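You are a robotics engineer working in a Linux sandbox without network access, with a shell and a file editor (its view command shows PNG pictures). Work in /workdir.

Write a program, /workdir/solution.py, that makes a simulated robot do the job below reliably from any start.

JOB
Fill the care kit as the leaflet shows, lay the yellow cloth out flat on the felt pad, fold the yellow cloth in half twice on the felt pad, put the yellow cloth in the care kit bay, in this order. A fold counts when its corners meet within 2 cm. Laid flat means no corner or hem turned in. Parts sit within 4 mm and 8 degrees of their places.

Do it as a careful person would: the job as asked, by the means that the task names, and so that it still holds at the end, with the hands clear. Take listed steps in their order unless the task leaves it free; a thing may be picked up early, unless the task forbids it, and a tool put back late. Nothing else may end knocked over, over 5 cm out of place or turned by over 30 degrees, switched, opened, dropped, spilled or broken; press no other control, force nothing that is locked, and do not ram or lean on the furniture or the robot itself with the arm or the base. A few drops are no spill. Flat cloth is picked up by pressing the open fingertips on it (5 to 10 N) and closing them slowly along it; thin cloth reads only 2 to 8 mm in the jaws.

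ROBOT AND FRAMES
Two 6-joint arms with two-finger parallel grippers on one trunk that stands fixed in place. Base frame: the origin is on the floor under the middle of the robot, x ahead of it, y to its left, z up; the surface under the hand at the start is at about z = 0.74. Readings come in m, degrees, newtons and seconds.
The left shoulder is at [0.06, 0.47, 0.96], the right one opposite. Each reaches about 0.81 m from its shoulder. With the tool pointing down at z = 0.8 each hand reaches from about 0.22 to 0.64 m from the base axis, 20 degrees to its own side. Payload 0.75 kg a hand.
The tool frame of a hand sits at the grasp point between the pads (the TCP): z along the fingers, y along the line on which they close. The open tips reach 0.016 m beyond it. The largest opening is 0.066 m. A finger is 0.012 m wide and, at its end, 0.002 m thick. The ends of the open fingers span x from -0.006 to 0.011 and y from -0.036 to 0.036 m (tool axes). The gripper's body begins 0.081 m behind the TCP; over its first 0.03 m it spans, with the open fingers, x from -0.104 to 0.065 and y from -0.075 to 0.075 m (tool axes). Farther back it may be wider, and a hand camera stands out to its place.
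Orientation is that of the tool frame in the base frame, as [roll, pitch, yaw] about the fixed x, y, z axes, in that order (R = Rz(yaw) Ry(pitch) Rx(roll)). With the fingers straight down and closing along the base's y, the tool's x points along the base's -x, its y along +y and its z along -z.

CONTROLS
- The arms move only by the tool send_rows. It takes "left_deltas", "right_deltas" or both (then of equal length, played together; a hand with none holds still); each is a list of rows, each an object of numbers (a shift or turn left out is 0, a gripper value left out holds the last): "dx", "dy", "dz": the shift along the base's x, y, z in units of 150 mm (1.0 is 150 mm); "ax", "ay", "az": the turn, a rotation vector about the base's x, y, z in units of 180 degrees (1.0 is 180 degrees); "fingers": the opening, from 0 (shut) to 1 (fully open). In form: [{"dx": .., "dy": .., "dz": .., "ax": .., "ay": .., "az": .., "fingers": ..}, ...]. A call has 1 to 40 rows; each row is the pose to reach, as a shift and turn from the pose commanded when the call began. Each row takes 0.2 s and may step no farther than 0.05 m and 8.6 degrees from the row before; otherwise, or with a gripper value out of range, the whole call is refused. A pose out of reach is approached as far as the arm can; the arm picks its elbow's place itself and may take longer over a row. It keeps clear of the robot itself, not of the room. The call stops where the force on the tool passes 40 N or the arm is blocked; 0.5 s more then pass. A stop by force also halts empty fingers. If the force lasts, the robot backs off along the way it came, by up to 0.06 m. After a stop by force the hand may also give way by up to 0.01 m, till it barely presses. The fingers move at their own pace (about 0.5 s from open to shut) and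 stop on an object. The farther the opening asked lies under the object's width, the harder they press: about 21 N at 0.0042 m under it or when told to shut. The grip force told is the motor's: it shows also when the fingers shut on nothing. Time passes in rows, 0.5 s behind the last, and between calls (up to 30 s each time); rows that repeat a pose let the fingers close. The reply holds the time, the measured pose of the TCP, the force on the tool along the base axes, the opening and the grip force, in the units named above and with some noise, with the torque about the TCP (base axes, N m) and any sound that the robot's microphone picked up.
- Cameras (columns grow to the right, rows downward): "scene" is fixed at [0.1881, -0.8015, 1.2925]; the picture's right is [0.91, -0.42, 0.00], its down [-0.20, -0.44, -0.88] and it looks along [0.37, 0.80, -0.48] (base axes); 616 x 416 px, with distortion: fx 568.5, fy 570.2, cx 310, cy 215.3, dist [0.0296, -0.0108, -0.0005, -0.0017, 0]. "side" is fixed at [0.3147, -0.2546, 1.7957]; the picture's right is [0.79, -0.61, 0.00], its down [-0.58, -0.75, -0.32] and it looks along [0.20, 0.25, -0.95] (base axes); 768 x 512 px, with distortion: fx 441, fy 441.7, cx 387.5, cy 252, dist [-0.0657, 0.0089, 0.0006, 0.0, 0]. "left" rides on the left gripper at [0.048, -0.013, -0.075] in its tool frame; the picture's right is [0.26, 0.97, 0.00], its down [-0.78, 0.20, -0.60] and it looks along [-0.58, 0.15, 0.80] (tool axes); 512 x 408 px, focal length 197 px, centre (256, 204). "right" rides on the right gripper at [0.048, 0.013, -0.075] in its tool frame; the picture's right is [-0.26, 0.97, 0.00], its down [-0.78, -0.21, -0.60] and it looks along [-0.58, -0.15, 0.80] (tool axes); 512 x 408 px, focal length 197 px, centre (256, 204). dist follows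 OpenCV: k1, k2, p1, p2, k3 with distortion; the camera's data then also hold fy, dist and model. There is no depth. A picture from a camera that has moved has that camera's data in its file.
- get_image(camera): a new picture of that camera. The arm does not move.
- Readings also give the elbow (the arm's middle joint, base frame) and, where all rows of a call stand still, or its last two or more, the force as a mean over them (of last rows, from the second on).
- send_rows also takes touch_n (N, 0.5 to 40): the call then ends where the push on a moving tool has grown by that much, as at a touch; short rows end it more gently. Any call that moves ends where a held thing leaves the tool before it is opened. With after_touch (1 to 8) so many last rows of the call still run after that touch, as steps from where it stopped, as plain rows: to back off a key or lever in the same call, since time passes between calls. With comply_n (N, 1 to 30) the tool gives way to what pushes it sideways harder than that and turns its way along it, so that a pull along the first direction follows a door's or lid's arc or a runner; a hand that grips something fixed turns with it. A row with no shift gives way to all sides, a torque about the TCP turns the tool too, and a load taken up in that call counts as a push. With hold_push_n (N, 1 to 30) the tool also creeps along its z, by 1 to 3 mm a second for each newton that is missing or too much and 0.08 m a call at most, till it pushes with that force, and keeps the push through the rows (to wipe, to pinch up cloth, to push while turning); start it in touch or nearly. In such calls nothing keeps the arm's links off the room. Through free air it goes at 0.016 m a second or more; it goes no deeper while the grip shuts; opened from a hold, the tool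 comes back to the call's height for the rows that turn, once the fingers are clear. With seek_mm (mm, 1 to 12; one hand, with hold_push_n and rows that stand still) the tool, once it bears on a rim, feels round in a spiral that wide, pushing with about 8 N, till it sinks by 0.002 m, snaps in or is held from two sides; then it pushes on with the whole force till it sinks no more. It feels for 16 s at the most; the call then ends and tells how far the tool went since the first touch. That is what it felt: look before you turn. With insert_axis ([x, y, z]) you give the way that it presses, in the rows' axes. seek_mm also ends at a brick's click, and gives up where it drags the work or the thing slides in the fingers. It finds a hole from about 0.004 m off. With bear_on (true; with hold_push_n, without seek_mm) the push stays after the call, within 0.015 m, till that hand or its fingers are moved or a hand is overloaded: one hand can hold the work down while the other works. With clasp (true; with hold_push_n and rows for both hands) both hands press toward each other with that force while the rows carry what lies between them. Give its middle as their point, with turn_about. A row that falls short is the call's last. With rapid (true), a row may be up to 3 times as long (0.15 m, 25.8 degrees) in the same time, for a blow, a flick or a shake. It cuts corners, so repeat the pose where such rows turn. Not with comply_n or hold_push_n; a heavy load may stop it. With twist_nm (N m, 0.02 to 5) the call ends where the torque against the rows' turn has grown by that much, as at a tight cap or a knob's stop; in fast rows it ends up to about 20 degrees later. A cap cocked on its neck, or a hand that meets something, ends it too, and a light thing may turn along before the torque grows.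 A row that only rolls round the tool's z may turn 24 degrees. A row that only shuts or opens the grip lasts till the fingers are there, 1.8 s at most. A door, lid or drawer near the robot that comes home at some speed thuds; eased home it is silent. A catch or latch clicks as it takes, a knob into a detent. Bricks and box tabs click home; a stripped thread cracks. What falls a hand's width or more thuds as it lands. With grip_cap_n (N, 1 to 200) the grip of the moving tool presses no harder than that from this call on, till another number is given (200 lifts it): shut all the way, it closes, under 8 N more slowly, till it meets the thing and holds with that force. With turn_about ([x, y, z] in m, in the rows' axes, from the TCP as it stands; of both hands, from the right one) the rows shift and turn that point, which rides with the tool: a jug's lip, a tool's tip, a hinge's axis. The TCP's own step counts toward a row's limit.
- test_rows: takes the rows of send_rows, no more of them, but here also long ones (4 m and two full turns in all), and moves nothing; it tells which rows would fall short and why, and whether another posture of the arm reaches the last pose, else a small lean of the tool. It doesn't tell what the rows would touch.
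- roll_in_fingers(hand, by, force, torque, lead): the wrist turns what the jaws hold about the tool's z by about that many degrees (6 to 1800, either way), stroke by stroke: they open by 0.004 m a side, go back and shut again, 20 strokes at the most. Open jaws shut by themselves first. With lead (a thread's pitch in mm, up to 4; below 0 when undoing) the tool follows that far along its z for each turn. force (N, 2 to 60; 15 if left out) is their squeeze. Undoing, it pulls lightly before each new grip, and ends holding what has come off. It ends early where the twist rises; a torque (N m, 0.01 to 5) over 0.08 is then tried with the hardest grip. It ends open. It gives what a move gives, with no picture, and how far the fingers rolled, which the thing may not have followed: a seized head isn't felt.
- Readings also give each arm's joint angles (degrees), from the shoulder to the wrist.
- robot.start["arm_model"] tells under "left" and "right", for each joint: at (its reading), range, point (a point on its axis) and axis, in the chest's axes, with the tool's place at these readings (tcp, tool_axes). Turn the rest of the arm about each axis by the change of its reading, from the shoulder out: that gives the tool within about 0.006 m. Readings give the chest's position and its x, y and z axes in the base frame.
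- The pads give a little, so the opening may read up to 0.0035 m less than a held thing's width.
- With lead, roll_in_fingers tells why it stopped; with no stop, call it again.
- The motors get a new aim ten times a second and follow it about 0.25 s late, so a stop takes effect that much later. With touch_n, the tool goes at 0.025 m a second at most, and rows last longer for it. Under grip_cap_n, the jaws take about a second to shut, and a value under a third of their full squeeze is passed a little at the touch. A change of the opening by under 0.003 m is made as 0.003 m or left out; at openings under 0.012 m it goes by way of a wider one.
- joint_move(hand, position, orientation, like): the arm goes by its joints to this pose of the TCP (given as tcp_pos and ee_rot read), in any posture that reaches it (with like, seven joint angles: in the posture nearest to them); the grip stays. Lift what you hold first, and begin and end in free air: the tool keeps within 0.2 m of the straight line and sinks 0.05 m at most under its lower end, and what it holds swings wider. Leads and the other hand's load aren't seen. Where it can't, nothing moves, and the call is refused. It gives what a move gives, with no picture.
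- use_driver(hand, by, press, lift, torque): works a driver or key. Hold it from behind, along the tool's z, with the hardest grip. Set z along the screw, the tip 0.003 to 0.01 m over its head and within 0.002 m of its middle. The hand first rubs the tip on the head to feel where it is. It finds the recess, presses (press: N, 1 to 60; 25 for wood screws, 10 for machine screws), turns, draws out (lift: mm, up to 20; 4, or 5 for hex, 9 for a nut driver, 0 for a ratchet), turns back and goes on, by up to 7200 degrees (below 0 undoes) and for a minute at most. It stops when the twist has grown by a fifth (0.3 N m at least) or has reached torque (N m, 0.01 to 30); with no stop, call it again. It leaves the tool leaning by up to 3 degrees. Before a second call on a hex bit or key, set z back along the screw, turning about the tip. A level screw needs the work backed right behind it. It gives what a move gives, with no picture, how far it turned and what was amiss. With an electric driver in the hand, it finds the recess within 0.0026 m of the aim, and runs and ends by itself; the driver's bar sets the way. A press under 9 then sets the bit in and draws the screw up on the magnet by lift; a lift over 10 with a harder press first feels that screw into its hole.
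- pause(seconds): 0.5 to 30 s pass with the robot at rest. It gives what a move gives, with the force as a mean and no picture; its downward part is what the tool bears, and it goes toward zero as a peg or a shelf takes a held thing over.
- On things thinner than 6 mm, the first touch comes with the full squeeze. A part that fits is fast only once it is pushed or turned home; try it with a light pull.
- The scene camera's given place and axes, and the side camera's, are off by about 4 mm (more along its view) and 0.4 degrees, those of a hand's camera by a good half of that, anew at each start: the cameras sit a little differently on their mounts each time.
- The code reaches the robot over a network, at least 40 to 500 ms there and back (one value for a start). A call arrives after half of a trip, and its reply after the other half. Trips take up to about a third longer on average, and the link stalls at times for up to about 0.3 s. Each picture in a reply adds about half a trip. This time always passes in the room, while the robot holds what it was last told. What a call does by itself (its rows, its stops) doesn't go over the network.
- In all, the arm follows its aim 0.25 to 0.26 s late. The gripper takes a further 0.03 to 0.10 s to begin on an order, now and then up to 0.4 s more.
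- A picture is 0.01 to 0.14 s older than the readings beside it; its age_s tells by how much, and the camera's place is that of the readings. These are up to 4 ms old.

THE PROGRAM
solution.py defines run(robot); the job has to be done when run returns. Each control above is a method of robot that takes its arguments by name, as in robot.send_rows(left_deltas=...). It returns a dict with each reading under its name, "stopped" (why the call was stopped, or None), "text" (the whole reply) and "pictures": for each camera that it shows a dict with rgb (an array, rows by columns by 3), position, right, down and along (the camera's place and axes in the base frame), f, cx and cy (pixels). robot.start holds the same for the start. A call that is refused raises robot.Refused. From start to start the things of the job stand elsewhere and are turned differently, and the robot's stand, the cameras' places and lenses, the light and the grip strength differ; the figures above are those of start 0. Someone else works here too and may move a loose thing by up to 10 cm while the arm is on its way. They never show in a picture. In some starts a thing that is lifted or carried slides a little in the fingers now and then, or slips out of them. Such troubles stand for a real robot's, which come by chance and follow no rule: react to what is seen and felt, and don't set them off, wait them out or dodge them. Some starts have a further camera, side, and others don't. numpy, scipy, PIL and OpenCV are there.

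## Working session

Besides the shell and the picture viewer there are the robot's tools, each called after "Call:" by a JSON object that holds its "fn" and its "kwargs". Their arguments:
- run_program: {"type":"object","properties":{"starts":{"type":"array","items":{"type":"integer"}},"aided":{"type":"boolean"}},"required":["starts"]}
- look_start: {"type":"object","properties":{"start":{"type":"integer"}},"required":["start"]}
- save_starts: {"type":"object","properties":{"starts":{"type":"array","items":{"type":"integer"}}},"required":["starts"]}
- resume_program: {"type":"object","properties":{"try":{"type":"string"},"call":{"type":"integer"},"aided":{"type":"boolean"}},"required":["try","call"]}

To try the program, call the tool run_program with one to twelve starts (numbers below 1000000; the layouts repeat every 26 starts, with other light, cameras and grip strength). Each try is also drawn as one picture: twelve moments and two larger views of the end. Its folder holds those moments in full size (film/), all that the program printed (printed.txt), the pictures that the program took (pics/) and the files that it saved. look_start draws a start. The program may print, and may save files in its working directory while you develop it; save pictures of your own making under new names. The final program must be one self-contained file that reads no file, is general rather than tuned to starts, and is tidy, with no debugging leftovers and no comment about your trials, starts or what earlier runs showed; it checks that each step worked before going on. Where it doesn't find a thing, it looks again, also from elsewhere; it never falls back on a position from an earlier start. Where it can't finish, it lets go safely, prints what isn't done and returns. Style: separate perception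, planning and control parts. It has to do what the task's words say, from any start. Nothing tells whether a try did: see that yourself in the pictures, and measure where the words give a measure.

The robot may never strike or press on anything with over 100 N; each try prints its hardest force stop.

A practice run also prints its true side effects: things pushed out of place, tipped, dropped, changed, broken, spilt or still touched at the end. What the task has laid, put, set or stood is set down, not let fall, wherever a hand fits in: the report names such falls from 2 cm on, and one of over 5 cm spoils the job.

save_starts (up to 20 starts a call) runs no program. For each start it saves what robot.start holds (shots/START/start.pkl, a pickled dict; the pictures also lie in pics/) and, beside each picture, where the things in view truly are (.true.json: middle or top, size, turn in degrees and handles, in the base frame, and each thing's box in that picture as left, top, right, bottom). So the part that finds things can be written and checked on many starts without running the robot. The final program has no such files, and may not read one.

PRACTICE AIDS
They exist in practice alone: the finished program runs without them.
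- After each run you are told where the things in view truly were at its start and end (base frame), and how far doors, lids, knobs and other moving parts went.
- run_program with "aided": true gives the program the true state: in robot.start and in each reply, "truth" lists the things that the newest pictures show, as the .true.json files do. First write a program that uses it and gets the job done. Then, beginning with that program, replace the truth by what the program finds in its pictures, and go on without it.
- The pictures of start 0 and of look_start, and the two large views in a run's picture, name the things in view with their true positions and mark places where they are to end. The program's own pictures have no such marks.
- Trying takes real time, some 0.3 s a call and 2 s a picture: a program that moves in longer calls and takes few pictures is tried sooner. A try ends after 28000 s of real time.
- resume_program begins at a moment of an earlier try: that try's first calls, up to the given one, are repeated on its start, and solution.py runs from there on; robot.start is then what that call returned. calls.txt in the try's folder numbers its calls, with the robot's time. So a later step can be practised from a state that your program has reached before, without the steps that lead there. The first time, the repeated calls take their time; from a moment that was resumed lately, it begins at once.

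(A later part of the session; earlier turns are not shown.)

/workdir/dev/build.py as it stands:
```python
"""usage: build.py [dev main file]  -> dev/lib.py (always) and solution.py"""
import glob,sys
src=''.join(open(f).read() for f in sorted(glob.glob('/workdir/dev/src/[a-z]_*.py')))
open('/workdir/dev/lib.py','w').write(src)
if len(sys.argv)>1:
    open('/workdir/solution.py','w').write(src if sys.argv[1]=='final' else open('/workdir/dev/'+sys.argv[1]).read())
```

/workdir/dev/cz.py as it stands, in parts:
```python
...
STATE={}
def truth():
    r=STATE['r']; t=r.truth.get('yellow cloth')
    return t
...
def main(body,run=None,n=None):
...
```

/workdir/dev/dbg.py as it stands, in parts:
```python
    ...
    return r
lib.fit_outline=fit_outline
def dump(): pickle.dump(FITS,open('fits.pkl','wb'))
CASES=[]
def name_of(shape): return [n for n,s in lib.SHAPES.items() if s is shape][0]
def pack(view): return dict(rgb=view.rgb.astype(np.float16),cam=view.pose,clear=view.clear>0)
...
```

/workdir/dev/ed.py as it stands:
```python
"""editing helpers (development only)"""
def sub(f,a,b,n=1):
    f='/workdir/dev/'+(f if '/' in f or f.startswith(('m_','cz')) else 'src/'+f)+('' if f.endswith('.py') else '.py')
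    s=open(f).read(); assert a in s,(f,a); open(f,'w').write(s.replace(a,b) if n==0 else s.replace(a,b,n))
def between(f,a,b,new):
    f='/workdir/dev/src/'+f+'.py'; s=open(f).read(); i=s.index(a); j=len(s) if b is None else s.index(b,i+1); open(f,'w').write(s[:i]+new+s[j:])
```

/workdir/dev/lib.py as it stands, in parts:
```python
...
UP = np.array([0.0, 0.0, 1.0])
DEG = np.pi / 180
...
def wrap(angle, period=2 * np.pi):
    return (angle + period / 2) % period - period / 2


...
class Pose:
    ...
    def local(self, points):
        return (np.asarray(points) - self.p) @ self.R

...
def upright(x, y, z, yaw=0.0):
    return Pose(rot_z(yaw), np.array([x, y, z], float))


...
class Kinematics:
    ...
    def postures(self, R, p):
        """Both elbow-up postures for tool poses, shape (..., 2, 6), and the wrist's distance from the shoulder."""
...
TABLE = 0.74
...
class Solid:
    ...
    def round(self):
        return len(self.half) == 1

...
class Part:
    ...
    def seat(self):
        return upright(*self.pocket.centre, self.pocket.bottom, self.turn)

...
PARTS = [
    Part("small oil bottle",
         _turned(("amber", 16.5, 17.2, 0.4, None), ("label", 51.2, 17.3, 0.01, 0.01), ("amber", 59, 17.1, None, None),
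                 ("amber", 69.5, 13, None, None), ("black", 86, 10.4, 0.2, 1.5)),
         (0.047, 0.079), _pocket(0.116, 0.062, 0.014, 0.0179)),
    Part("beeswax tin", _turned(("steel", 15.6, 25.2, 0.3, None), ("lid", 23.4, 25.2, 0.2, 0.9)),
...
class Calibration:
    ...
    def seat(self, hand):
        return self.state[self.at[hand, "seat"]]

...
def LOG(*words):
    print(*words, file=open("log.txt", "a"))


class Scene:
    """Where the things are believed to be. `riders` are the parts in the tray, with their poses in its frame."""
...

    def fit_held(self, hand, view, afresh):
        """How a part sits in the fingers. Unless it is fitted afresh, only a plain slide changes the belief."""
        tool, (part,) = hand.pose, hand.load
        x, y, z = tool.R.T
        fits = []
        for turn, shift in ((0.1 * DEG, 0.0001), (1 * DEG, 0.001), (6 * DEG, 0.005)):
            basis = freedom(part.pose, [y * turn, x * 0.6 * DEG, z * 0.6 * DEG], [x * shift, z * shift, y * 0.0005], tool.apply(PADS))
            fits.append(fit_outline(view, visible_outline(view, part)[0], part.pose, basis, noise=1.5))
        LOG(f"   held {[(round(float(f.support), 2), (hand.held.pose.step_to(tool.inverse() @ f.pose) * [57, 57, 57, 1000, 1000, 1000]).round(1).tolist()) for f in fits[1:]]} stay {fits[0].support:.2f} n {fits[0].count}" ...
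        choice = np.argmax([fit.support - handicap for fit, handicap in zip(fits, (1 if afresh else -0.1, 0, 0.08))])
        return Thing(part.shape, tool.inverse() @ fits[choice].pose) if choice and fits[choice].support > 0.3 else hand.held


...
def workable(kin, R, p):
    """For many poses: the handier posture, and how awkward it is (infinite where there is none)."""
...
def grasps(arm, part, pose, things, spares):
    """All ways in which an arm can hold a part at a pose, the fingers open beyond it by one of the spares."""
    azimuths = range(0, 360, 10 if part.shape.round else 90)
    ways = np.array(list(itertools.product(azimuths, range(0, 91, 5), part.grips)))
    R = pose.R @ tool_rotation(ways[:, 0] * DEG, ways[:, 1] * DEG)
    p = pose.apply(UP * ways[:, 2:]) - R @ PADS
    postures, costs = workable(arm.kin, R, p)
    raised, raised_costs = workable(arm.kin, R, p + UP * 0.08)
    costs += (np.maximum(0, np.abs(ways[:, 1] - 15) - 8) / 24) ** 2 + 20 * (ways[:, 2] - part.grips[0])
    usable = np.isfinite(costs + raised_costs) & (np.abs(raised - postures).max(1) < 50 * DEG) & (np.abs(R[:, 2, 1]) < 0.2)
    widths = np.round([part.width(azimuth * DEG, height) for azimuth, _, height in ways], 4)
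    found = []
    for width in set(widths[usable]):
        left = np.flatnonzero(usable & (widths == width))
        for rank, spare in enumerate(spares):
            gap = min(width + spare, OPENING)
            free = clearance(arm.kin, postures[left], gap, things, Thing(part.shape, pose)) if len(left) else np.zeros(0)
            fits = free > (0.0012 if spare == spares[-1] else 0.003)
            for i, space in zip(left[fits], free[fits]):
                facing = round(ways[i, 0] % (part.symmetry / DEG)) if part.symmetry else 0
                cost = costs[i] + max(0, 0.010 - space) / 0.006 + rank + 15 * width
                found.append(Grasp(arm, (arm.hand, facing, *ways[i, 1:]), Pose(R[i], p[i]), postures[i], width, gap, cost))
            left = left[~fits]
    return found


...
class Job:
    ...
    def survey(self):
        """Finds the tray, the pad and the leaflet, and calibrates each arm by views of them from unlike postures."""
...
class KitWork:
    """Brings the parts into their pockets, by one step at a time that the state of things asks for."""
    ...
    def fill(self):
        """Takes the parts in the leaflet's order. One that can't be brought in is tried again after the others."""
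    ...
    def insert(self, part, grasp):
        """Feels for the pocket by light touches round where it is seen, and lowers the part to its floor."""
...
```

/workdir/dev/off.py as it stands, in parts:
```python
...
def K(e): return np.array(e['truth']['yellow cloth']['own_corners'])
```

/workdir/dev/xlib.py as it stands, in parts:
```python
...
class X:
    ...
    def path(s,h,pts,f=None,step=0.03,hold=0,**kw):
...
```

```bash
cd /workdir/dev; cat > e.py <<'E'
from ed import *
sub('d_planning','''    raised, raised_costs = workable(arm.kin, R, p + UP * 0.08)
''','''    raised, raised_costs = workable(arm.kin, R, p + UP * 0.08)
    costs += 2 * (np.abs(arm.kin.postures(R, p + UP * 0.12)[0] - postures[:, None]).max(-1).min(-1) > 50 * DEG)
''')
E
PYTHONPATH=. python e.py
cat > m_fill.py <<'E'
import sys; sys.path.insert(0,'/workdir/dev')
import cz
from cz import *
import dbg
def body(J,W,r):
    J.survey(); K=J.K=KitWork(J); LOG('survey done',r.last['clock'],r.n)
    try: K.fill()
    finally:
        print('missing',[p.name for p in K.missing]); cz.parts_report(); dbg.dump()
run=main(body)
E
cat >> cz.py <<'E'
def in_tray(name):
    r=STATE['r']; t=r.truth.get(name); T=r.truth.get('care kit tray')
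    if not t or not T: return None
    p=[p for p in PARTS if p.name==name][0]; d=upright(*T['centre'][:2],TABLE,(T['yaw']+90)*DEG).local([*t['centre'][:2],t['foot_top_z'][0]])-p.seat.p
    return (d*1000).round().astype(int).tolist(),t['tilt'],round(float(wrap((t['yaw']-T['yaw']-90)*DEG-p.turn,p.symmetry)/DEG)) if p.symmetry else 0
lib.PEEK=lambda arm,part: LOG('  true',in_tray(part.name))
def parts_report(): LOG('PARTS',[in_tray(p.name) for p in PARTS])
_at=KitWork.attempt
def _attempt(s,action,*a):
    r=STATE['r']; r.tag=a[0].name if a else action.__name__
    if r.last['clock']>STATE.get('until',700): raise RuntimeError('time')
    LOG(f'[{r.n}] t={r.last["clock"]:.0f} {r.tag}'); _at(s,action,*a)
KitWork.attempt=_attempt
E
cat > e.py <<'E'
from ed import *
s=open('/workdir/dev/dbg.py').read()
i=s.index('def fit_held(s')
s=s[:i]+'''def fit_held(s,hand,view,afresh):
    r=_h(s,hand,view,afresh); CASES.append(dict(kind='held',name=name_of(hand.held.shape),tool=hand.pose,held=hand.held.pose,out=r.pose,things={n:t.pose for n,t in s.things.items()},truth=dict(hand.link.robot.truth),**pack(view))); return r
_s=lib.Scene.seated
def seated(s,part,view):
    r=_s(s,part,view); CASES.append(dict(kind='seated',name=part.name,out=s.things[part.name].pose,things={n:t.pose for n,t in s.things.items()},**pack(view))); return r
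lib.Scene.refine=refine; lib.Scene.fit_held=fit_held; lib.Scene.seated=seated
def dump(): pickle.dump(CASES,open('cases.pkl','wb'))
'''
s=s.replace('lib.fit_outline=fit_outline\n','')
open('/workdir/dev/dbg.py','w').write(s)
E
PYTHONPATH=. python e.py; sed -i 's/return None if c\[.out.\] is None else c\[.out.\] if c\[.kind.\]==.refine. else/return None if c["out"] is None else c["out"] if c["kind"]!="held" else/' vc.py; python build.py m_fill.py; python -m pyflakes lib.py 2>/dev/null | head; python -c "import ast;ast.parse(open('lib.py').read())"; df -h /workdir | tail -1
```

```text
/dev/vda        252G  8.5G   73G  11% /
```

Call:
{"fn": "run_program", "kwargs": {"starts": [29,35,47,48,39,32,28,36,34,49], "aided": true}}

```text
start 29: the program ran to its end; ended at 503 s after 353 calls; force stops 0; side effects: none; picture: runs/111_start29/film.png
truly, at the start (base frame, m): care kit tray middle [0.575, 0.036, 0.753], turned -89.0 degrees; small oil bottle middle [0.692, -0.1, 0.783], turned -89.0 degrees; beeswax tin middle [0.664, -0.165, 0.752], turned -72.0 degrees; round wax dauber middle [0.494, -0.097, 0.776], turned -114.0 degrees; cork rubbing block middle [0.558, -0.234, 0.756], turned -62.0 degrees; cream filler stick middle [0.345, -0.166, 0.774], turned -97.0 degrees; orange filler stick middle [0.392, -0.121, 0.774], turned -97.0 degrees; red filler stick middle [0.387, -0.171, 0.774], turned -97.0 degrees; black filler stick middle [0.351, -0.116, 0.774], turned -97.0 degrees; yellow cloth middle [0.54, 0.39, 0.763], its own corners [[0.505, 0.379, 0.744], [0.56, 0.309, 0.744], [0.48, 0.36, 0.769], [0.612, 0.482, 0.748]], 20% lying open; felt pad top [0.555, 0.365, 0.743], turned -90.0 degrees; care kit bay top [0.521, 0.035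, 0.746], turned -89.0 degrees; wax stick block middle [0.369, -0.143, 0.749], turned -97.0 degrees
truly, at the end (base frame, m): care kit tray middle [0.552, 0.029, 0.753], turned -88.0 degrees; small oil bottle middle [0.665, 0.096, 0.795], turned -2.0 degrees; beeswax tin middle [0.666, 0.035, 0.769], turned 21.0 degrees; round wax dauber middle [0.67, -0.028, 0.788], turned -22.0 degrees; cork rubbing block middle [0.617, -0.026, 0.768], turned -87.0 degrees; cream filler stick middle [0.617, 0.105, 0.78], turned -88.0 degrees; orange filler stick middle [0.619, 0.077, 0.78], turned -88.0 degrees; red filler stick middle [0.62, 0.05, 0.78], turned 1.0 degrees; black filler stick middle [0.62, 0.025, 0.78], turned 2.0 degrees; yellow cloth middle [0.54, 0.39, 0.763], its own corners [[0.505, 0.379, 0.744], [0.56, 0.309, 0.744], [0.48, 0.36, 0.769], [0.612, 0.482, 0.748]], 20% lying open; felt pad top [0.555, 0.365, 0.743], turned -90.0 degrees; care kit bay top [0.498, 0.027, 0.746], turned -88.0 degrees; wax stick block middle [0.368, -0.143, 0.749], turned -96.0 degrees; leaflet middle [0.856, 0.24, 0.873], turned -90.0 degrees
missing ['black filler stick']
real 562 sim 503.2 calls 353 pics 99

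start 35: the program ran to its end; ended at 637 s after 412 calls; force stops 0; side effects: none; picture: runs/111_start35/film.png
truly, at the start (base frame, m): care kit tray middle [0.492, 0.053, 0.753], turned -93.0 degrees; small oil bottle middle [0.648, -0.123, 0.783], turned -64.0 degrees; beeswax tin middle [0.634, -0.238, 0.752], turned -118.0 degrees; round wax dauber middle [0.506, -0.122, 0.776], turned -83.0 degrees; cork rubbing block middle [0.54, -0.239, 0.756], turned -57.0 degrees; cream filler stick middle [0.368, -0.146, 0.774], turned -93.0 degrees; orange filler stick middle [0.413, -0.099, 0.774], turned -93.0 degrees; red filler stick middle [0.41, -0.148, 0.774], turned -93.0 degrees; black filler stick middle [0.371, -0.096, 0.774], turned -93.0 degrees; yellow cloth middle [0.54, 0.39, 0.763], its own corners [[0.505, 0.379, 0.744], [0.56, 0.309, 0.744], [0.48, 0.36, 0.769], [0.612, 0.482, 0.748]], 20% lying open; care kit bay top [0.438, 0.056, 0.746], turned -93.0 degrees; blue marking crayon middle [0.31, -0.97, 0.748], turned -90.0 degrees; orange pocket tape middle [0.248, -0.96, 0.753], turned -90.0 degrees; red pocket level middle [0.36, -1.01, 0.755], turned -90.0 degrees; yellow zigzag rule middle [0.415, -1.01, 0.751], turned -90.0 degrees
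truly, at the end (base frame, m): care kit tray middle [0.49, 0.054, 0.753], turned -93.0 degrees; small oil bottle middle [0.608, 0.111, 0.795], turned -7.0 degrees; beeswax tin middle [0.606, 0.049, 0.769], turned -54.0 degrees; round wax dauber middle [0.602, -0.011, 0.788], turned -162.0 degrees; cork rubbing block middle [0.551, -0.006, 0.768], turned -93.0 degrees; cream filler stick middle [0.562, 0.125, 0.78], turned -3.0 degrees; orange filler stick middle [0.56, 0.098, 0.78], turned -94.0 degrees; red filler stick middle [0.559, 0.071, 0.78], turned -3.0 degrees; black filler stick middle [0.558, 0.044, 0.78], turned -3.0 degrees; yellow cloth middle [0.54, 0.39, 0.763], its own corners [[0.505, 0.379, 0.744], [0.56, 0.309, 0.744], [0.48, 0.36, 0.769], [0.612, 0.482, 0.748]], 20% lying open; care kit bay top [0.436, 0.057, 0.746], turned -93.0 degrees; wax stick block middle [0.389, -0.121, 0.749], turned -93.0 degrees; leaflet middle [0.846, 0.243, 0.873], turned -93.0 degrees
missing ['cream filler stick']
real 800 sim 637.0 calls 412 pics 134

start 47: the program ran to its end; ended at 792 s after 408 calls; force stops 0; side effects: none; picture: runs/111_start47/film.png
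truly, at the start (base frame, m): care kit tray middle [0.549, -0.048, 0.753], turned -86.0 degrees; small oil bottle middle [0.712, -0.227, 0.783], turned -102.0 degrees; beeswax tin middle [0.673, -0.316, 0.752], turned -81.0 degrees; round wax dauber middle [0.591, -0.231, 0.776], turned -105.0 degrees; cork rubbing block middle [0.575, -0.337, 0.756], turned -99.0 degrees; cream filler stick middle [0.418, -0.298, 0.774], turned -99.0 degrees; orange filler stick middle [0.467, -0.254, 0.774], turned -99.0 degrees; red filler stick middle [0.459, -0.304, 0.774], turned -99.0 degrees; black filler stick middle [0.425, -0.248, 0.774], turned -99.0 degrees; yellow cloth middle [0.54, 0.29, 0.763], its own corners [[0.505, 0.279, 0.744], [0.56, 0.209, 0.744], [0.48, 0.26, 0.769], [0.612, 0.382, 0.748]], 20% lying open; felt pad top [0.555, 0.265, 0.743], turned -90.0 degrees; care kit bay top [0.496, -0.052, 0.746], turned -86.0 degrees; blue marking crayon middle [0.31, -1.07, 0.748], turned -90.0 degrees
truly, at the end (base frame, m): care kit tray middle [0.518, -0.056, 0.753], turned -86.0 degrees; small oil bottle middle [0.628, 0.014, 0.795], turned -105.0 degrees; beeswax tin middle [0.634, -0.046, 0.769], turned -117.0 degrees; round wax dauber middle [0.638, -0.108, 0.788], turned -122.0 degrees; cork rubbing block middle [0.584, -0.108, 0.768], turned -86.0 degrees; cream filler stick middle [0.581, 0.022, 0.78], turned 94.0 degrees; orange filler stick middle [0.582, -0.005, 0.78], turned 3.0 degrees; red filler stick middle [0.583, -0.032, 0.78], turned 4.0 degrees; black filler stick middle [0.586, -0.058, 0.78], turned -176.0 degrees; yellow cloth middle [0.54, 0.29, 0.763], its own corners [[0.505, 0.279, 0.744], [0.56, 0.209, 0.744], [0.48, 0.26, 0.769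], [0.612, 0.382, 0.748]], 20% lying open; felt pad top [0.555, 0.265, 0.743], turned -90.0 degrees; care kit bay top [0.464, -0.059, 0.746], turned -86.0 degrees; leaflet middle [0.855, 0.164, 0.873], turned -89.0 degrees; wax stick block middle [0.44, -0.276, 0.749], turned -98.0 degrees
missing ['black filler stick']
  File "/workdir/dev/cz.py", line 46, in run_
    try: body(J,J.W,r)
         ~~~~^^^^^^^^^
  File "solution.py", line 7, in body
    try: K.fill()
         ~~~~~~^^
  File "/workdir/dev/lib.py", line 2324, in fill
    self.attempt(self.step, part)
    ~~~~~~~~~~~~^^^^^^^^^^^^^^^^^
  File "/workdir/dev/cz.py", line 88, in _attempt
    if r.last['clock']>STATE.get('until',700): raise RuntimeError('time')
                                               ^^^^^^^^^^^^^^^^^^^^^^^^^^
RuntimeError: time

real 887 sim 791.5 calls 408 pics 140

start 48: the program ran to its end; ended at 416 s after 292 calls; force stops 0; side effects: none; picture: runs/111_start48/film.png
truly, at the start (base frame, m): care kit tray middle [0.568, -0.095, 0.753], turned -94.0 degrees; small oil bottle middle [0.702, -0.301, 0.783], turned -98.0 degrees; beeswax tin middle [0.62, -0.396, 0.752], turned -100.0 degrees; round wax dauber middle [0.53, -0.267, 0.776], turned -113.0 degrees; cork rubbing block middle [0.604, -0.315, 0.756], turned -61.0 degrees; cream filler stick middle [0.423, -0.358, 0.774], turned -95.0 degrees; orange filler stick middle [0.469, -0.312, 0.774], turned -95.0 degrees; red filler stick middle [0.464, -0.362, 0.774], turned -95.0 degrees; black filler stick middle [0.427, -0.308, 0.774], turned -95.0 degrees; yellow cloth middle [0.54, 0.24, 0.763], its own corners [[0.505, 0.229, 0.744], [0.56, 0.159, 0.744], [0.48, 0.21, 0.769], [0.612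, 0.332, 0.748]], 20% lying open; felt pad top [0.555, 0.215, 0.743], turned -90.0 degrees; care kit bay top [0.514, -0.092, 0.746], turned -94.0 degrees
truly, at the end (base frame, m): care kit tray middle [0.536, -0.11, 0.753], turned -93.0 degrees; small oil bottle middle [0.654, -0.055, 0.795], turned -98.0 degrees; beeswax tin middle [0.651, -0.115, 0.769], turned -7.0 degrees; round wax dauber middle [0.655, -0.175, 0.79], turned -72.0 degrees; cork rubbing block middle [0.597, -0.169, 0.768], turned 87.0 degrees; cream filler stick middle [0.607, -0.04, 0.78], turned -93.0 degrees; orange filler stick middle [0.607, -0.067, 0.78], turned -2.0 degrees; red filler stick middle [0.605, -0.094, 0.78], turned 177.0 degrees; black filler stick middle [0.604, -0.121, 0.78], turned 177.0 degrees; yellow cloth middle [0.54, 0.24, 0.763], its own corners [[0.505, 0.229, 0.744], [0.56, 0.159, 0.744], [0.48, 0.21, 0.769], [0.612, 0.332, 0.748]], 20% lying open; felt pad top [0.555, 0.215, 0.743], turned -90.0 degrees; care kit bay top [0.482, -0.107, 0.746], turned -93.0 degrees; wax stick block middle [0.444, -0.335, 0.749], turned -94.0 degrees; leaflet middle [0.853, 0.138, 0.873], turned -89.0 degrees
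missing []
real 484 sim 416.4 calls 292 pics 89

start 39: the program ran to its end; ended at 452 s after 314 calls; force stops 0; side effects: none; picture: runs/111_start39/film.png
truly, at the start (base frame, m): care kit tray middle [0.562, -0.122, 0.753], turned -91.0 degrees; small oil bottle middle [0.792, -0.271, 0.783], turned -71.0 degrees; beeswax tin middle [0.707, -0.3, 0.752], turned -73.0 degrees; round wax dauber middle [0.603, -0.283, 0.776], turned -112.0 degrees; cork rubbing block middle [0.562, -0.363, 0.756], turned -119.0 degrees; cream filler stick middle [0.415, -0.337, 0.774], turned -74.0 degrees; orange filler stick middle [0.441, -0.277, 0.774], turned -74.0 degrees; red filler stick middle [0.455, -0.325, 0.774], turned -74.0 degrees; black filler stick middle [0.401, -0.289, 0.774], turned -74.0 degrees; yellow cloth middle [0.589, 0.24, 0.763], its own corners [[0.555, 0.229, 0.744], [0.61, 0.159, 0.744], [0.53, 0.21, 0.769], [0.662, 0.332, 0.748]], 20% lying open; felt pad top [0.605, 0.215, 0.743], turned -90.0 degrees; care kit bay top [0.508, -0.122, 0.746], turned -91.0 degrees; wax stick block middle [0.428, -0.307, 0.749], turned -74.0 degrees
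truly, at the end (base frame, m): care kit tray middle [0.538, -0.133, 0.753], turned -91.0 degrees; small oil bottle middle [0.655, -0.072, 0.795], turned -21.0 degrees; beeswax tin middle [0.655, -0.132, 0.769], turned -72.0 degrees; round wax dauber middle [0.653, -0.195, 0.788], turned -116.0 degrees; cork rubbing block middle [0.602, -0.19, 0.768], turned -91.0 degrees; cream filler stick middle [0.607, -0.06, 0.78], turned -90.0 degrees; orange filler stick middle [0.607, -0.088, 0.78], turned 179.0 degrees; red filler stick middle [0.607, -0.115, 0.78], turned 179.0 degrees; black filler stick middle [0.605, -0.142, 0.78], turned 179.0 degrees; yellow cloth middle [0.589, 0.24, 0.763], its own corners [[0.555, 0.229, 0.744], [0.61, 0.159, 0.744], [0.53, 0.21, 0.769], [0.662, 0.332, 0.748]], 20% lying open; felt pad top [0.605, 0.215, 0.743], turned -90.0 degrees; care kit bay top [0.484, -0.133, 0.746], turned -91.0 degrees; wax stick block middle [0.427, -0.307, 0.749], turned -73.0 degrees; leaflet middle [0.911, 0.087, 0.873], turned -88.0 degrees
missing []
real 484 sim 451.4 calls 314 pics 82

start 32: the program ran to its end; ended at 434 s after 260 calls; force stops 0; side effects: none; picture: runs/111_start32/film.png
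truly, at the start (base frame, m): care kit tray middle [0.545, -0.155, 0.753], turned -90.0 degrees; small oil bottle middle [0.753, -0.284, 0.783], turned -113.0 degrees; beeswax tin middle [0.691, -0.365, 0.752], turned -61.0 degrees; round wax dauber middle [0.595, -0.332, 0.776], turned -106.0 degrees; cork rubbing block middle [0.56, -0.396, 0.756], turned -77.0 degrees; cream filler stick middle [0.454, -0.367, 0.774], turned -66.0 degrees; orange filler stick middle [0.472, -0.304, 0.774], turned -66.0 degrees; red filler stick middle [0.492, -0.35, 0.774], turned -66.0 degrees; black filler stick middle [0.433, -0.321, 0.774], turned -66.0 degrees; yellow cloth middle [0.54, 0.19, 0.763], its own corners [[0.505, 0.179, 0.744], [0.56, 0.109, 0.744], [0.48, 0.16, 0.769], [0.612, 0.282, 0.748]], 20% lying open; felt pad top [0.555, 0.165, 0.743], turned -90.0 degrees; care kit bay top [0.491, -0.154, 0.746], turned -90.0 degrees
truly, at the end (base frame, m): care kit tray middle [0.545, -0.155, 0.753], turned -90.0 degrees; small oil bottle middle [0.661, -0.094, 0.795], turned -102.0 degrees; beeswax tin middle [0.661, -0.153, 0.769], turned -76.0 degrees; round wax dauber middle [0.662, -0.215, 0.788], turned -85.0 degrees; cork rubbing block middle [0.609, -0.212, 0.768], turned -90.0 degrees; cream filler stick middle [0.613, -0.08, 0.78], turned 0.0 degrees; orange filler stick middle [0.613, -0.108, 0.78], turned 0.0 degrees; red filler stick middle [0.613, -0.136, 0.78], turned 0.0 degrees; black filler stick middle [0.612, -0.162, 0.78], turned -1.0 degrees; yellow cloth middle [0.54, 0.19, 0.763], its own corners [[0.505, 0.179, 0.744], [0.56, 0.109, 0.744], [0.48, 0.16, 0.769], [0.612, 0.282, 0.748]], 20% lying open; felt pad top [0.555, 0.165, 0.743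], turned -90.0 degrees; care kit bay top [0.491, -0.154, 0.746], turned -90.0 degrees; wax stick block middle [0.461, -0.337, 0.749], turned -67.0 degrees; leaflet middle [0.842, 0.069, 0.873], turned -91.0 degrees
missing ['black filler stick']
real 458 sim 433.5 calls 260 pics 79

start 28: the program ran to its end; ended at 641 s after 407 calls; force stops 0; side effects: none; picture: runs/111_start28/film.png
truly, at the start (base frame, m): care kit tray middle [0.493, -0.066, 0.753], turned -86.0 degrees; small oil bottle middle [0.761, -0.209, 0.783], turned -106.0 degrees; beeswax tin middle [0.686, -0.246, 0.752], turned -94.0 degrees; round wax dauber middle [0.613, -0.239, 0.776], turned -73.0 degrees; cork rubbing block middle [0.578, -0.328, 0.756], turned -51.0 degrees; cream filler stick middle [0.425, -0.289, 0.774], turned -64.0 degrees; orange filler stick middle [0.44, -0.225, 0.774], turned -64.0 degrees; red filler stick middle [0.462, -0.27, 0.774], turned -64.0 degrees; black filler stick middle [0.403, -0.244, 0.774], turned -64.0 degrees; yellow cloth middle [0.539, 0.29, 0.763], its own corners [[0.505, 0.279, 0.744], [0.56, 0.209, 0.744], [0.48, 0.26, 0.769], [0.612, 0.382, 0.748]], 20% lying open; felt pad top [0.555, 0.265, 0.743], turned -90.0 degrees; care kit bay top [0.439, -0.07, 0.746], turned -86.0 degrees; wax stick block middle [0.433, -0.257, 0.749], turned -64.0 degrees
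truly, at the end (base frame, m): care kit tray middle [0.492, -0.066, 0.753], turned -87.0 degrees; small oil bottle middle [0.604, 0.003, 0.795], turned -121.0 degrees; beeswax tin middle [0.608, -0.056, 0.769], turned -139.0 degrees; round wax dauber middle [0.61, -0.12, 0.788], turned -59.0 degrees; cork rubbing block middle [0.56, -0.119, 0.768], turned -87.0 degrees; cream filler stick middle [0.556, 0.012, 0.78], turned -86.0 degrees; orange filler stick middle [0.556, -0.015, 0.78], turned 4.0 degrees; red filler stick middle [0.558, -0.042, 0.78], turned 4.0 degrees; black filler stick middle [0.559, -0.07, 0.78], turned -177.0 degrees; yellow cloth middle [0.539, 0.29, 0.763], its own corners [[0.505, 0.279, 0.744], [0.56, 0.209, 0.744], [0.48, 0.26, 0.769], [0.612, 0.382, 0.748]], 20% lying open; felt pad top [0.555, 0.265, 0.743], turned -90.0 degrees; care kit bay top [0.438, -0.07, 0.746], turned -87.0 degrees; wax stick block middle [0.432, -0.257, 0.749], turned -64.0 degrees; leaflet middle [0.848, 0.083, 0.873], turned -95.0 degrees
missing ['black filler stick']
real 785 sim 640.5 calls 407 pics 114

start 36: the program ran to its end; ended at 576 s after 327 calls; force stops 0; side effects: none; picture: runs/111_start36/film.png
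truly, at the start (base frame, m): care kit tray middle [0.482, -0.046, 0.753], turned -92.0 degrees; small oil bottle middle [0.753, -0.198, 0.783], turned -123.0 degrees; beeswax tin middle [0.671, -0.272, 0.752], turned -58.0 degrees; round wax dauber middle [0.525, -0.186, 0.776], turned -69.0 degrees; cork rubbing block middle [0.596, -0.218, 0.756], turned -68.0 degrees; cream filler stick middle [0.421, -0.313, 0.774], turned -56.0 degrees; orange filler stick middle [0.428, -0.248, 0.774], turned -56.0 degrees; red filler stick middle [0.456, -0.289, 0.774], turned -56.0 degrees; black filler stick middle [0.393, -0.271, 0.774], turned -56.0 degrees; yellow cloth middle [0.54, 0.29, 0.763], its own corners [[0.505, 0.279, 0.744], [0.56, 0.209, 0.744], [0.48, 0.26, 0.769], [0.612, 0.382, 0.748]], 20% lying open; felt pad top [0.555, 0.265, 0.743], turned -90.0 degrees; care kit bay top [0.428, -0.044, 0.746], turned -92.0 degrees; wax stick block middle [0.424, -0.28, 0.749], turned -56.0 degrees
truly, at the end (base frame, m): care kit tray middle [0.482, -0.047, 0.753], turned -92.0 degrees; small oil bottle middle [0.601, 0.01, 0.795], turned -126.0 degrees; beeswax tin middle [0.598, -0.049, 0.769], turned -15.0 degrees; round wax dauber middle [0.595, -0.111, 0.788], turned -41.0 degrees; cork rubbing block middle [0.544, -0.106, 0.768], turned -92.0 degrees; cream filler stick middle [0.552, 0.024, 0.78], turned -2.0 degrees; orange filler stick middle [0.552, -0.003, 0.78], turned -92.0 degrees; red filler stick middle [0.55, -0.03, 0.78], turned 88.0 degrees; black filler stick middle [0.55, -0.056, 0.78], turned 88.0 degrees; yellow cloth middle [0.54, 0.29, 0.763], its own corners [[0.505, 0.279, 0.744], [0.56, 0.209, 0.744], [0.48, 0.26, 0.769], [0.612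, 0.382, 0.748]], 20% lying open; felt pad top [0.555, 0.265, 0.743], turned -90.0 degrees; care kit bay top [0.428, -0.044, 0.746], turned -92.0 degrees; wax stick block middle [0.423, -0.281, 0.749], turned -57.0 degrees; leaflet middle [0.853, 0.089, 0.873], turned -89.0 degrees
missing ['cream filler stick']
real 720 sim 575.8 calls 327 pics 116

start 34: the program ran to its end; ended at 724 s after 431 calls; force stops 0; side effects: none; picture: runs/111_start34/film.png
truly, at the start (base frame, m): care kit tray middle [0.501, -0.068, 0.753], turned -88.0 degrees; small oil bottle middle [0.675, -0.223, 0.783], turned -107.0 degrees; beeswax tin middle [0.674, -0.323, 0.752], turned -101.0 degrees; round wax dauber middle [0.491, -0.203, 0.776], turned -105.0 degrees; cork rubbing block middle [0.581, -0.309, 0.756], turned -119.0 degrees; cream filler stick middle [0.392, -0.267, 0.774], turned -87.0 degrees; orange filler stick middle [0.432, -0.215, 0.774], turned -87.0 degrees; red filler stick middle [0.434, -0.265, 0.774], turned -87.0 degrees; black filler stick middle [0.39, -0.217, 0.774], turned -87.0 degrees; yellow cloth middle [0.54, 0.29, 0.763], its own corners [[0.505, 0.279, 0.744], [0.56, 0.209, 0.744], [0.48, 0.26, 0.769], [0.612, 0.382, 0.748]], 20% lying open; felt pad top [0.555, 0.265, 0.743], turned -90.0 degrees; care kit bay top [0.447, -0.07, 0.746], turned -88.0 degrees; wax stick block middle [0.412, -0.241, 0.749], turned -87.0 degrees
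truly, at the end (base frame, m): care kit tray middle [0.5, -0.069, 0.753], turned -88.0 degrees; small oil bottle middle [0.614, -0.003, 0.795], turned -57.0 degrees; beeswax tin middle [0.674, -0.323, 0.752], turned -101.0 degrees; round wax dauber middle [0.491, -0.203, 0.776], turned -105.0 degrees; cork rubbing block middle [0.565, -0.122, 0.768], turned -88.0 degrees; cream filler stick middle [0.566, 0.008, 0.78], turned -88.0 degrees; orange filler stick middle [0.567, -0.018, 0.78], turned 2.0 degrees; red filler stick middle [0.434, -0.265, 0.774], turned -87.0 degrees; black filler stick middle [0.39, -0.217, 0.774], turned -87.0 degrees; yellow cloth middle [0.54, 0.29, 0.763], its own corners [[0.505, 0.279, 0.744], [0.56, 0.209, 0.744], [0.48, 0.26, 0.769], [0.612, 0.382, 0.748]], 20% lying open; felt pad top [0.555, 0.265, 0.743], turned -90.0 degrees; care kit bay top [0.446, -0.071, 0.746], turned -88.0 degrees; wax stick block middle [0.412, -0.241, 0.749], turned -87.0 degrees; leaflet middle [0.85, 0.197, 0.873], turned -91.0 degrees
missing ['beeswax tin', 'round wax dauber', 'red filler stick', 'black filler stick']
  File "/workdir/dev/cz.py", line 46, in run_
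    try: body(J,J.W,r)
         ~~~~^^^^^^^^^
  File "solution.py", line 7, in body
    try: K.fill()
         ~~~~~~^^
  File "/workdir/dev/lib.py", line 2324, in fill
    self.attempt(self.step, part)
    ~~~~~~~~~~~~^^^^^^^^^^^^^^^^^
  File "/workdir/dev/cz.py", line 88, in _attempt
    if r.last['clock']>STATE.get('until',700): raise RuntimeError('time')
                                               ^^^^^^^^^^^^^^^^^^^^^^^^^^
RuntimeError: time

real 804 sim 724.3 calls 431 pics 160

start 49: the program ran to its end; ended at 490 s after 322 calls; force stops 0; side effects: none; picture: runs/111_start49/film.png
truly, at the start (base frame, m): care kit tray middle [0.581, -0.175, 0.753], turned -88.0 degrees; small oil bottle middle [0.782, -0.253, 0.783], turned -120.0 degrees; beeswax tin middle [0.677, -0.351, 0.752], turned -68.0 degrees; round wax dauber middle [0.561, -0.332, 0.776], turned -92.0 degrees; cork rubbing block middle [0.552, -0.427, 0.756], turned -71.0 degrees; cream filler stick middle [0.431, -0.39, 0.774], turned -113.0 degrees; orange filler stick middle [0.489, -0.361, 0.774], turned -113.0 degrees; red filler stick middle [0.47, -0.407, 0.774], turned -113.0 degrees; black filler stick middle [0.45, -0.344, 0.774], turned -113.0 degrees; yellow cloth middle [0.54, 0.19, 0.763], its own corners [[0.505, 0.179, 0.744], [0.56, 0.109, 0.744], [0.48, 0.16, 0.769], [0.612, 0.282, 0.748]], 20% lying open; felt pad top [0.555, 0.165, 0.743], turned -90.0 degrees; care kit bay top [0.527, -0.177, 0.746], turned -88.0 degrees; wax stick block middle [0.46, -0.375, 0.749], turned -113.0 degrees
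truly, at the end (base frame, m): care kit tray middle [0.58, -0.176, 0.753], turned -88.0 degrees; small oil bottle middle [0.695, -0.111, 0.795], turned -85.0 degrees; beeswax tin middle [0.696, -0.17, 0.769], turned -109.0 degrees; round wax dauber middle [0.697, -0.232, 0.788], turned -8.0 degrees; cork rubbing block middle [0.646, -0.23, 0.768], turned -88.0 degrees; cream filler stick middle [0.645, -0.1, 0.78], turned -88.0 degrees; orange filler stick middle [0.647, -0.127, 0.78], turned -178.0 degrees; red filler stick middle [0.647, -0.155, 0.78], turned -179.0 degrees; black filler stick middle [0.648, -0.181, 0.78], turned -177.0 degrees; yellow cloth middle [0.54, 0.19, 0.763], its own corners [[0.505, 0.179, 0.744], [0.56, 0.109, 0.744], [0.48, 0.16, 0.769], [0.612, 0.282, 0.748]], 20% lying open; care kit bay top [0.526, -0.178, 0.746], turned -88.0 degrees; wax stick block middle [0.459, -0.375, 0.749], turned -113.0 degrees; leaflet middle [0.853, 0.118, 0.873], turned -90.0 degrees
missing ['black filler stick']
real 681 sim 490.4 calls 322 pics 111
```

Call:
{"fn": "run_program", "kwargs": {"starts": [41,44], "aided": true}}

```text
start 41: the program ran to its end; ended at 347 s after 252 calls; force stops 0; side effects: none; picture: runs/112_start41/film.png
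truly, at the start (base frame, m): care kit tray middle [0.506, -0.164, 0.753], turned -83.0 degrees; small oil bottle middle [0.733, -0.343, 0.783], turned -102.0 degrees; beeswax tin middle [0.756, -0.414, 0.752], turned -106.0 degrees; round wax dauber middle [0.609, -0.354, 0.776], turned -126.0 degrees; cork rubbing block middle [0.535, -0.439, 0.756], turned -114.0 degrees; cream filler stick middle [0.466, -0.368, 0.774], turned -88.0 degrees; orange filler stick middle [0.506, -0.317, 0.774], turned -88.0 degrees; red filler stick middle [0.508, -0.367, 0.774], turned -88.0 degrees; black filler stick middle [0.464, -0.318, 0.774], turned -88.0 degrees; yellow cloth middle [0.54, 0.19, 0.763], its own corners [[0.505, 0.179, 0.744], [0.56, 0.109, 0.744], [0.48, 0.16, 0.769], [0.612, 0.282, 0.748]], 20% lying open; felt pad top [0.555, 0.165, 0.743], turned -90.0 degrees; care kit bay top [0.452, -0.17, 0.746], turned -83.0 degrees; wax stick block middle [0.486, -0.343, 0.749], turned -88.0 degrees
truly, at the end (base frame, m): care kit tray middle [0.505, -0.164, 0.753], turned -83.0 degrees; small oil bottle middle [0.613, -0.089, 0.795], turned -79.0 degrees; beeswax tin middle [0.62, -0.148, 0.769], turned -69.0 degrees; round wax dauber middle [0.626, -0.211, 0.788], turned -115.0 degrees; cork rubbing block middle [0.575, -0.213, 0.768], turned -83.0 degrees; cream filler stick middle [0.565, -0.083, 0.78], turned -173.0 degrees; orange filler stick middle [0.568, -0.109, 0.78], turned -84.0 degrees; red filler stick middle [0.57, -0.137, 0.78], turned -83.0 degrees; black filler stick middle [0.574, -0.163, 0.78], turned -82.0 degrees; yellow cloth middle [0.54, 0.19, 0.763], its own corners [[0.505, 0.179, 0.744], [0.56, 0.109, 0.744], [0.48, 0.16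, 0.769], [0.612, 0.282, 0.748]], 20% lying open; felt pad top [0.555, 0.165, 0.743], turned -90.0 degrees; care kit bay top [0.452, -0.17, 0.746], turned -83.0 degrees; wax stick block middle [0.486, -0.343, 0.749], turned -87.0 degrees; leaflet middle [0.856, 0.107, 0.873], turned -92.0 degrees
missing []
real 336 sim 347.1 calls 252 pics 79

start 44: the program ran to its end; ended at 721 s after 507 calls; force stops 0; side effects: none; picture: runs/112_start44/film.png
truly, at the start (base frame, m): care kit tray middle [0.472, -0.047, 0.753], turned -95.0 degrees; small oil bottle middle [0.695, -0.164, 0.783], turned -60.0 degrees; beeswax tin middle [0.711, -0.31, 0.752], turned -94.0 degrees; round wax dauber middle [0.688, -0.091, 0.776], turned -100.0 degrees; cork rubbing block middle [0.559, -0.27, 0.756], turned -55.0 degrees; cream filler stick middle [0.381, -0.264, 0.774], turned -115.0 degrees; orange filler stick middle [0.44, -0.236, 0.774], turned -115.0 degrees; red filler stick middle [0.419, -0.281, 0.774], turned -115.0 degrees; black filler stick middle [0.402, -0.218, 0.774], turned -115.0 degrees; yellow cloth middle [0.54, 0.29, 0.763], its own corners [[0.505, 0.279, 0.744], [0.56, 0.209, 0.744], [0.48, 0.26, 0.769], [0.612, 0.382, 0.748]], 20% lying open; felt pad top [0.555, 0.265, 0.743], turned -90.0 degrees; care kit bay top [0.419, -0.042, 0.746], turned -95.0 degrees; wax stick block middle [0.411, -0.25, 0.749], turned -115.0 degrees
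truly, at the end (base frame, m): care kit tray middle [0.47, -0.048, 0.753], turned -96.0 degrees; small oil bottle middle [0.592, 0.002, 0.795], turned -37.0 degrees; beeswax tin middle [0.586, -0.057, 0.769], turned -72.0 degrees; round wax dauber middle [0.688, -0.091, 0.776], turned -100.0 degrees; cork rubbing block middle [0.529, -0.109, 0.768], turned 84.0 degrees; cream filler stick middle [0.546, 0.019, 0.78], turned -97.0 degrees; orange filler stick middle [0.544, -0.007, 0.78], turned -6.0 degrees; red filler stick middle [0.418, -0.282, 0.774], turned -116.0 degrees; black filler stick middle [0.402, -0.219, 0.774], turned -116.0 degrees; yellow cloth middle [0.54, 0.29, 0.763], its own corners [[0.505, 0.279, 0.744], [0.56, 0.209, 0.744], [0.48, 0.26, 0.769], [0.612, 0.382, 0.748]], 20% lying open; felt pad top [0.555, 0.265, 0.743], turned -90.0 degrees; care kit bay top [0.417, -0.042, 0.746], turned -96.0 degrees; wax stick block middle [0.41, -0.251, 0.749], turned -116.0 degrees; leaflet middle [0.866, 0.102, 0.873], turned -91.0 degrees
missing ['round wax dauber', 'red filler stick', 'black filler stick']
  File "/workdir/dev/cz.py", line 46, in run_
    try: body(J,J.W,r)
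         ~~~~^^^^^^^^^
  File "solution.py", line 7, in body
    try: K.fill()
         ~~~~~~^^
  File "/workdir/dev/lib.py", line 2324, in fill
    self.attempt(self.step, part)
    ~~~~~~~~~~~~^^^^^^^^^^^^^^^^^
  File "/workdir/dev/cz.py", line 88, in _attempt
    if r.last['clock']>STATE.get('until',700): raise RuntimeError('time')
                                               ^^^^^^^^^^^^^^^^^^^^^^^^^^
RuntimeError: time

real 722 sim 721.1 calls 507 pics 139
```

```bash
cd /workdir/runs; stat -c '%w %y %n' 111_start47/log.txt 112_start44/log.txt | cut -c12-19,47-55,72-; for d in 111* 112*; do echo == $d; grep -E "MISHAP|lost|NOT|STOPPED|by rows|shift|wall|moved|stand" $d/log.txt | cut -c1-80 | sort | uniq -c | sort -rn | head -8; done
```

```text
08:22:50 08:37:02 111_start47/log.txt
08:38:42 08:50:21 112_start44/log.txt
== 111_start28
      7 MISHAP no way is found to take the black filler stick to its pocket
      1   by rows refused: it found no way there; nothing moved [ 27.  -0. 139.  10.  -8
      1   NOT SEATED
== 111_start29
      2   wall 0.0076
      2   stand [ 0.3  -0.06  0.74]
      1 shift [-0.08  -0.001 -0.   ] left [ 50.  61.  46.   0.  74. -39.]
      1 shift [ 0.06  -0.005  0.   ] left [ 50.  55.  57.   0.  68. -38.]
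      1   stand [0.3  0.12 0.74]
      1   moved [-75.   6.   0.] 0.6
      1   moved [ 52. -11.   0.] -0.3
      1   by rows refused: it found no way there; nothing moved [ 54.   5. 134. -43.  -6
== 111_start32
      1   NOT SEATED
== 111_start34
     16 MISHAP the round wax dauber is no longer where it was
      1   by rows refused: it found no way there; nothing moved [ 50.   1. 138.  95. -36
      1   by rows refused: it found no way there; nothing moved [ 49.   9. 126.  99. -34
== 111_start35
      7 MISHAP no way is found to take the cream filler stick to its pocket
      1 MISHAP the beeswax tin is no longer where it was
      1   stand [0.3  0.1  0.74]
      1   stand [0.3  0.06 0.74]
      1   stand [ 0.36 -0.46  0.74]
      1   by rows refused: it found no way there; nothing moved [ 51.  55.  46.  51.  44
      1   by rows refused: it found no way there; nothing moved [  4. -13. 165.   7. -26
      1   by rows refused: it found no way there; nothing moved [  12.   55.   47.   42.
== 111_start36
      7 MISHAP no way is found to take the cream filler stick to its pocket
      1   stand [ 0.3  -0.06  0.74]
      1   by rows refused: it found no way there; nothing moved [ 30.   3. 135. -17.  -7
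      1   NOT SEATED
== 111_start39
      2   NOT SEATED
      1 shift [-0.022 -0.012 -0.   ] right [ 40.  38.  92.   0.  50. -49.]
      1   wall 0.0077
      1   moved [-20.  -9.   0.] 0.8
      1   by rows refused: it found no way there; nothing moved [ 24.  -6. 146.  37. -11
== 111_start47
      2 MISHAP the black filler stick is not found
      1 shift [-0.037 -0.002 -0.   ] right [ 51.  50.  67.   0.  63. -43.]
      1 MISHAP the cork rubbing block is not in the fingers
      1   wall 0.0077
      1   stand [ 0.3  -0.06  0.74]
      1   moved [-30.  -5.   0.] -0.3
      1   by rows refused: it found no way there; nothing moved [ 51.  47.  57.  47.  76
      1   NOT SEATED
== 111_start48
      1 shift [-0.033 -0.016 -0.   ] right [ 44.  41.  85.   0.  54. -43.]
      1 MISHAP stopped in row 5 (right hand): the held thing left the tool; the commande
      1   wall 0.0077
      1   moved [-31. -13.   0.] 0.7
      1   lost at [ 0.691 -0.3    0.906]
      1   by rows refused: it found no way there; nothing moved [ 34.  -3. 145.  75. -33
      1   STOPPED stopped in row 5 (right hand): the held thing left the tool; the comma
      1   NOT SEATED
== 111_start49
      7 MISHAP no way is found to take the black filler stick to its pocket
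      1   by rows refused: it found no way there; nothing moved [ 33.   1. 137.  99. -39
      1   NOT SEATED
== 112_start41
      1   NOT SEATED
== 112_start44
      9 MISHAP the round wax dauber is no longer where it was
      1 MISHAP the small oil bottle doesn't go into its pocket
      1 MISHAP the beeswax tin doesn't go into its pocket
      1   by rows refused: it found no way there; nothing moved [  14.    1.  136. -100.
```

```bash
cd /workdir/runs; for d in 111* 112*; do echo "== ${d#*start}" $(grep -E "^pick|touch|MISHAP" $d/log.txt | awk '/^pick/{if(n!="")printf "%s ",n; printf "%s%s:",substr($2,1,3),$(NF-4)~/^[0-9]/?"":""; n=0} /touch/{n++} END{print n}') ; grep -h "weak" $d/log.txt | awk '{print $2,$(NF-1)}' | sort | awk '{a[$1]=a[$1]" "$2} END{for(k in a)printf "   %s:%s;",k,substr(a[k],1,40); print ""}'; done; grep -h -E "seated|PARTS" 111_start{39,48}/log.txt | cut -c1-200
```

```text
== 28 sma:1 bee:6 rou:6 cor:1 cre:5 ora:1 red:1 bla:4
   orange: -0.0;   red: 0.7 0.8 0.9;   cream: -0.5 -0.6 -2.6;   cork: -0.1 0.0 0.0;   black: -0.6 -1.2 1.0;
== 29 sma:0 sma:1 bee:0 bee:1 rou:1 cor:1 cre:1 ora:2 red:0 red:1 bla:1
   red: 0.6 0.6;   cream: -0.1 -0.6 -0.6;   cork: 0.0 0.1 0.1;   black: -1.1 -1.1 -1.3;
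== 32 sma:1 bee:1 rou:1 cor:3 cre:1 ora:1 red:1 bla:1
   cream: -0.4 -0.5 -2.4;   cork: -0.0 -0.1 0.2;   black: -0.6 -0.8 -1.4 0.5;
== 34 sma:1 bee:0 bee:0 bee:0 bee:0 bee:0 bee:0 bee:0 bee:0 rou:0 rou:0 rou:0 rou:0 rou:0 rou:0 rou:0 cor:1 cre:0 cre:3 ora:8
   orange: -0.5;   round: -2.0 -2.2 -2.2 -2.6 -2.6 -2.7 -2.7 -2.7;   cream: -0.9;   cork: 0.1 0.9;
== 35 sma:0 sma:1 bee:0 bee:0 bee:4 rou:1 cor:0 cor:1 cre:1 ora:1 red:1 bla:1
   red: 0.7 0.7 0.7;   cream: -1.2 -2.2;   cork: -0.1 -0.1 0.0;   black: -0.8 -0.8 -1.0 0.3 0.9;
== 36 sma:1 bee:1 rou:1 cor:1 cre:0 cre:1 ora:1 red:1 bla:1
   small: 0.8 0.9;   red: 0.6;   cream: -1.3 -1.7;   cork: -0.0 -0.1 0.0;   black: -0.4 -0.7 -0.8 0.8 0.9;
== 39 sma:1 bee:4 rou:1 cor:2 cre:1 ora:1 red:1 bla:9
   cream: -0.4 -0.5 -1.2;   cork: -0.0 0.0 0.1;   black: -0.9 -1.1 -1.1 0.7 0.8 1.0;
== 47 sma:1 bee:1 rou:1 cor:0 cor:1 cre:0 cre:1 ora:1 red:1 bla:1
   small: 0.8;   red: 0.7;   cream: -0.6 -2.3;   cork: -0.3 -0.3;   black: -1.1 -1.6 0.6;
== 48 sma:0 sma:1 bee:1 rou:1 cor:2 cre:2 ora:1 red:2 bla:1
   cream: -0.6 -0.7 -1.6;   cork: -0.0 -0.1 0.0;   black: -0.8 -0.9 -1.1;
== 49 sma:1 bee:1 rou:1 cor:1 cre:1 ora:3 red:1 bla:1
   small: 1.0;   cream: -0.3 -0.4 -1.9;   cork: -0.0 -0.0 0.1;   black: -1.2 -1.7;
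== 41 sma:1 bee:1 rou:1 cor:1 cre:1 ora:1 red:1 bla:1
   small: 1.0;   red: 0.1;   cream: -0.7 -0.7 -1.7;   cork: -0.1 -0.1 -0.2 -0.5;   black: -0.1 -0.5 -0.6 -0.9 0.6;
== 44 sma:17 bee:17 rou:0 rou:0 rou:0 rou:0 rou:0 rou:0 rou:0 rou:0 cor:2 cre:0 cre:1 ora:1
   round: -0.5 -1.8 -2.6 -2.7 -2.7 -2.7 -2.7 -2.8;   cream: 0.6;   cork: -0.1;
   seated [0.86 0.26] 104
   seated [0.7  0.56] 104
   seated [0.81 0.4 ] 86
   seated [0.27 0.38] 74
   seated [0.86 0.64] 66
   seated [0.78 0.62] 63
   seated [0.85 0.45] 55
PARTS [([0, 1, 0], 0, 0), ([1, 1, 0], 0, 0), ([0, 0, 0], 0, 0), ([1, 0, 0], 0, 0), ([0, 0, 0], 0, 1), ([0, -1, 0], 0, 0), ([1, -1, 0], 0, 0), ([-1, -1, 0], 0, 0)]
   seated [0.74 0.3 ] 114
   seated [0.62 0.31] 102
   seated [0.76 0.43] 76
   seated [0.7  0.41] 73
   seated [0.78 0.58] 72
   seated [0.8  0.66] 58
   seated [0.78 0.5 ] 50
PARTS [([-1, -1, 0], 0, 0), ([-1, -1, 0], 0, 0), ([6, 1, -1], 14, 0), ([0, 0, 0], 0, 0), ([-1, 0, 0], 0, 0), ([1, 0, 0], 0, 1), ([0, 0, 0], 0, 0), ([0, 0, 0], 0, 0)]
```

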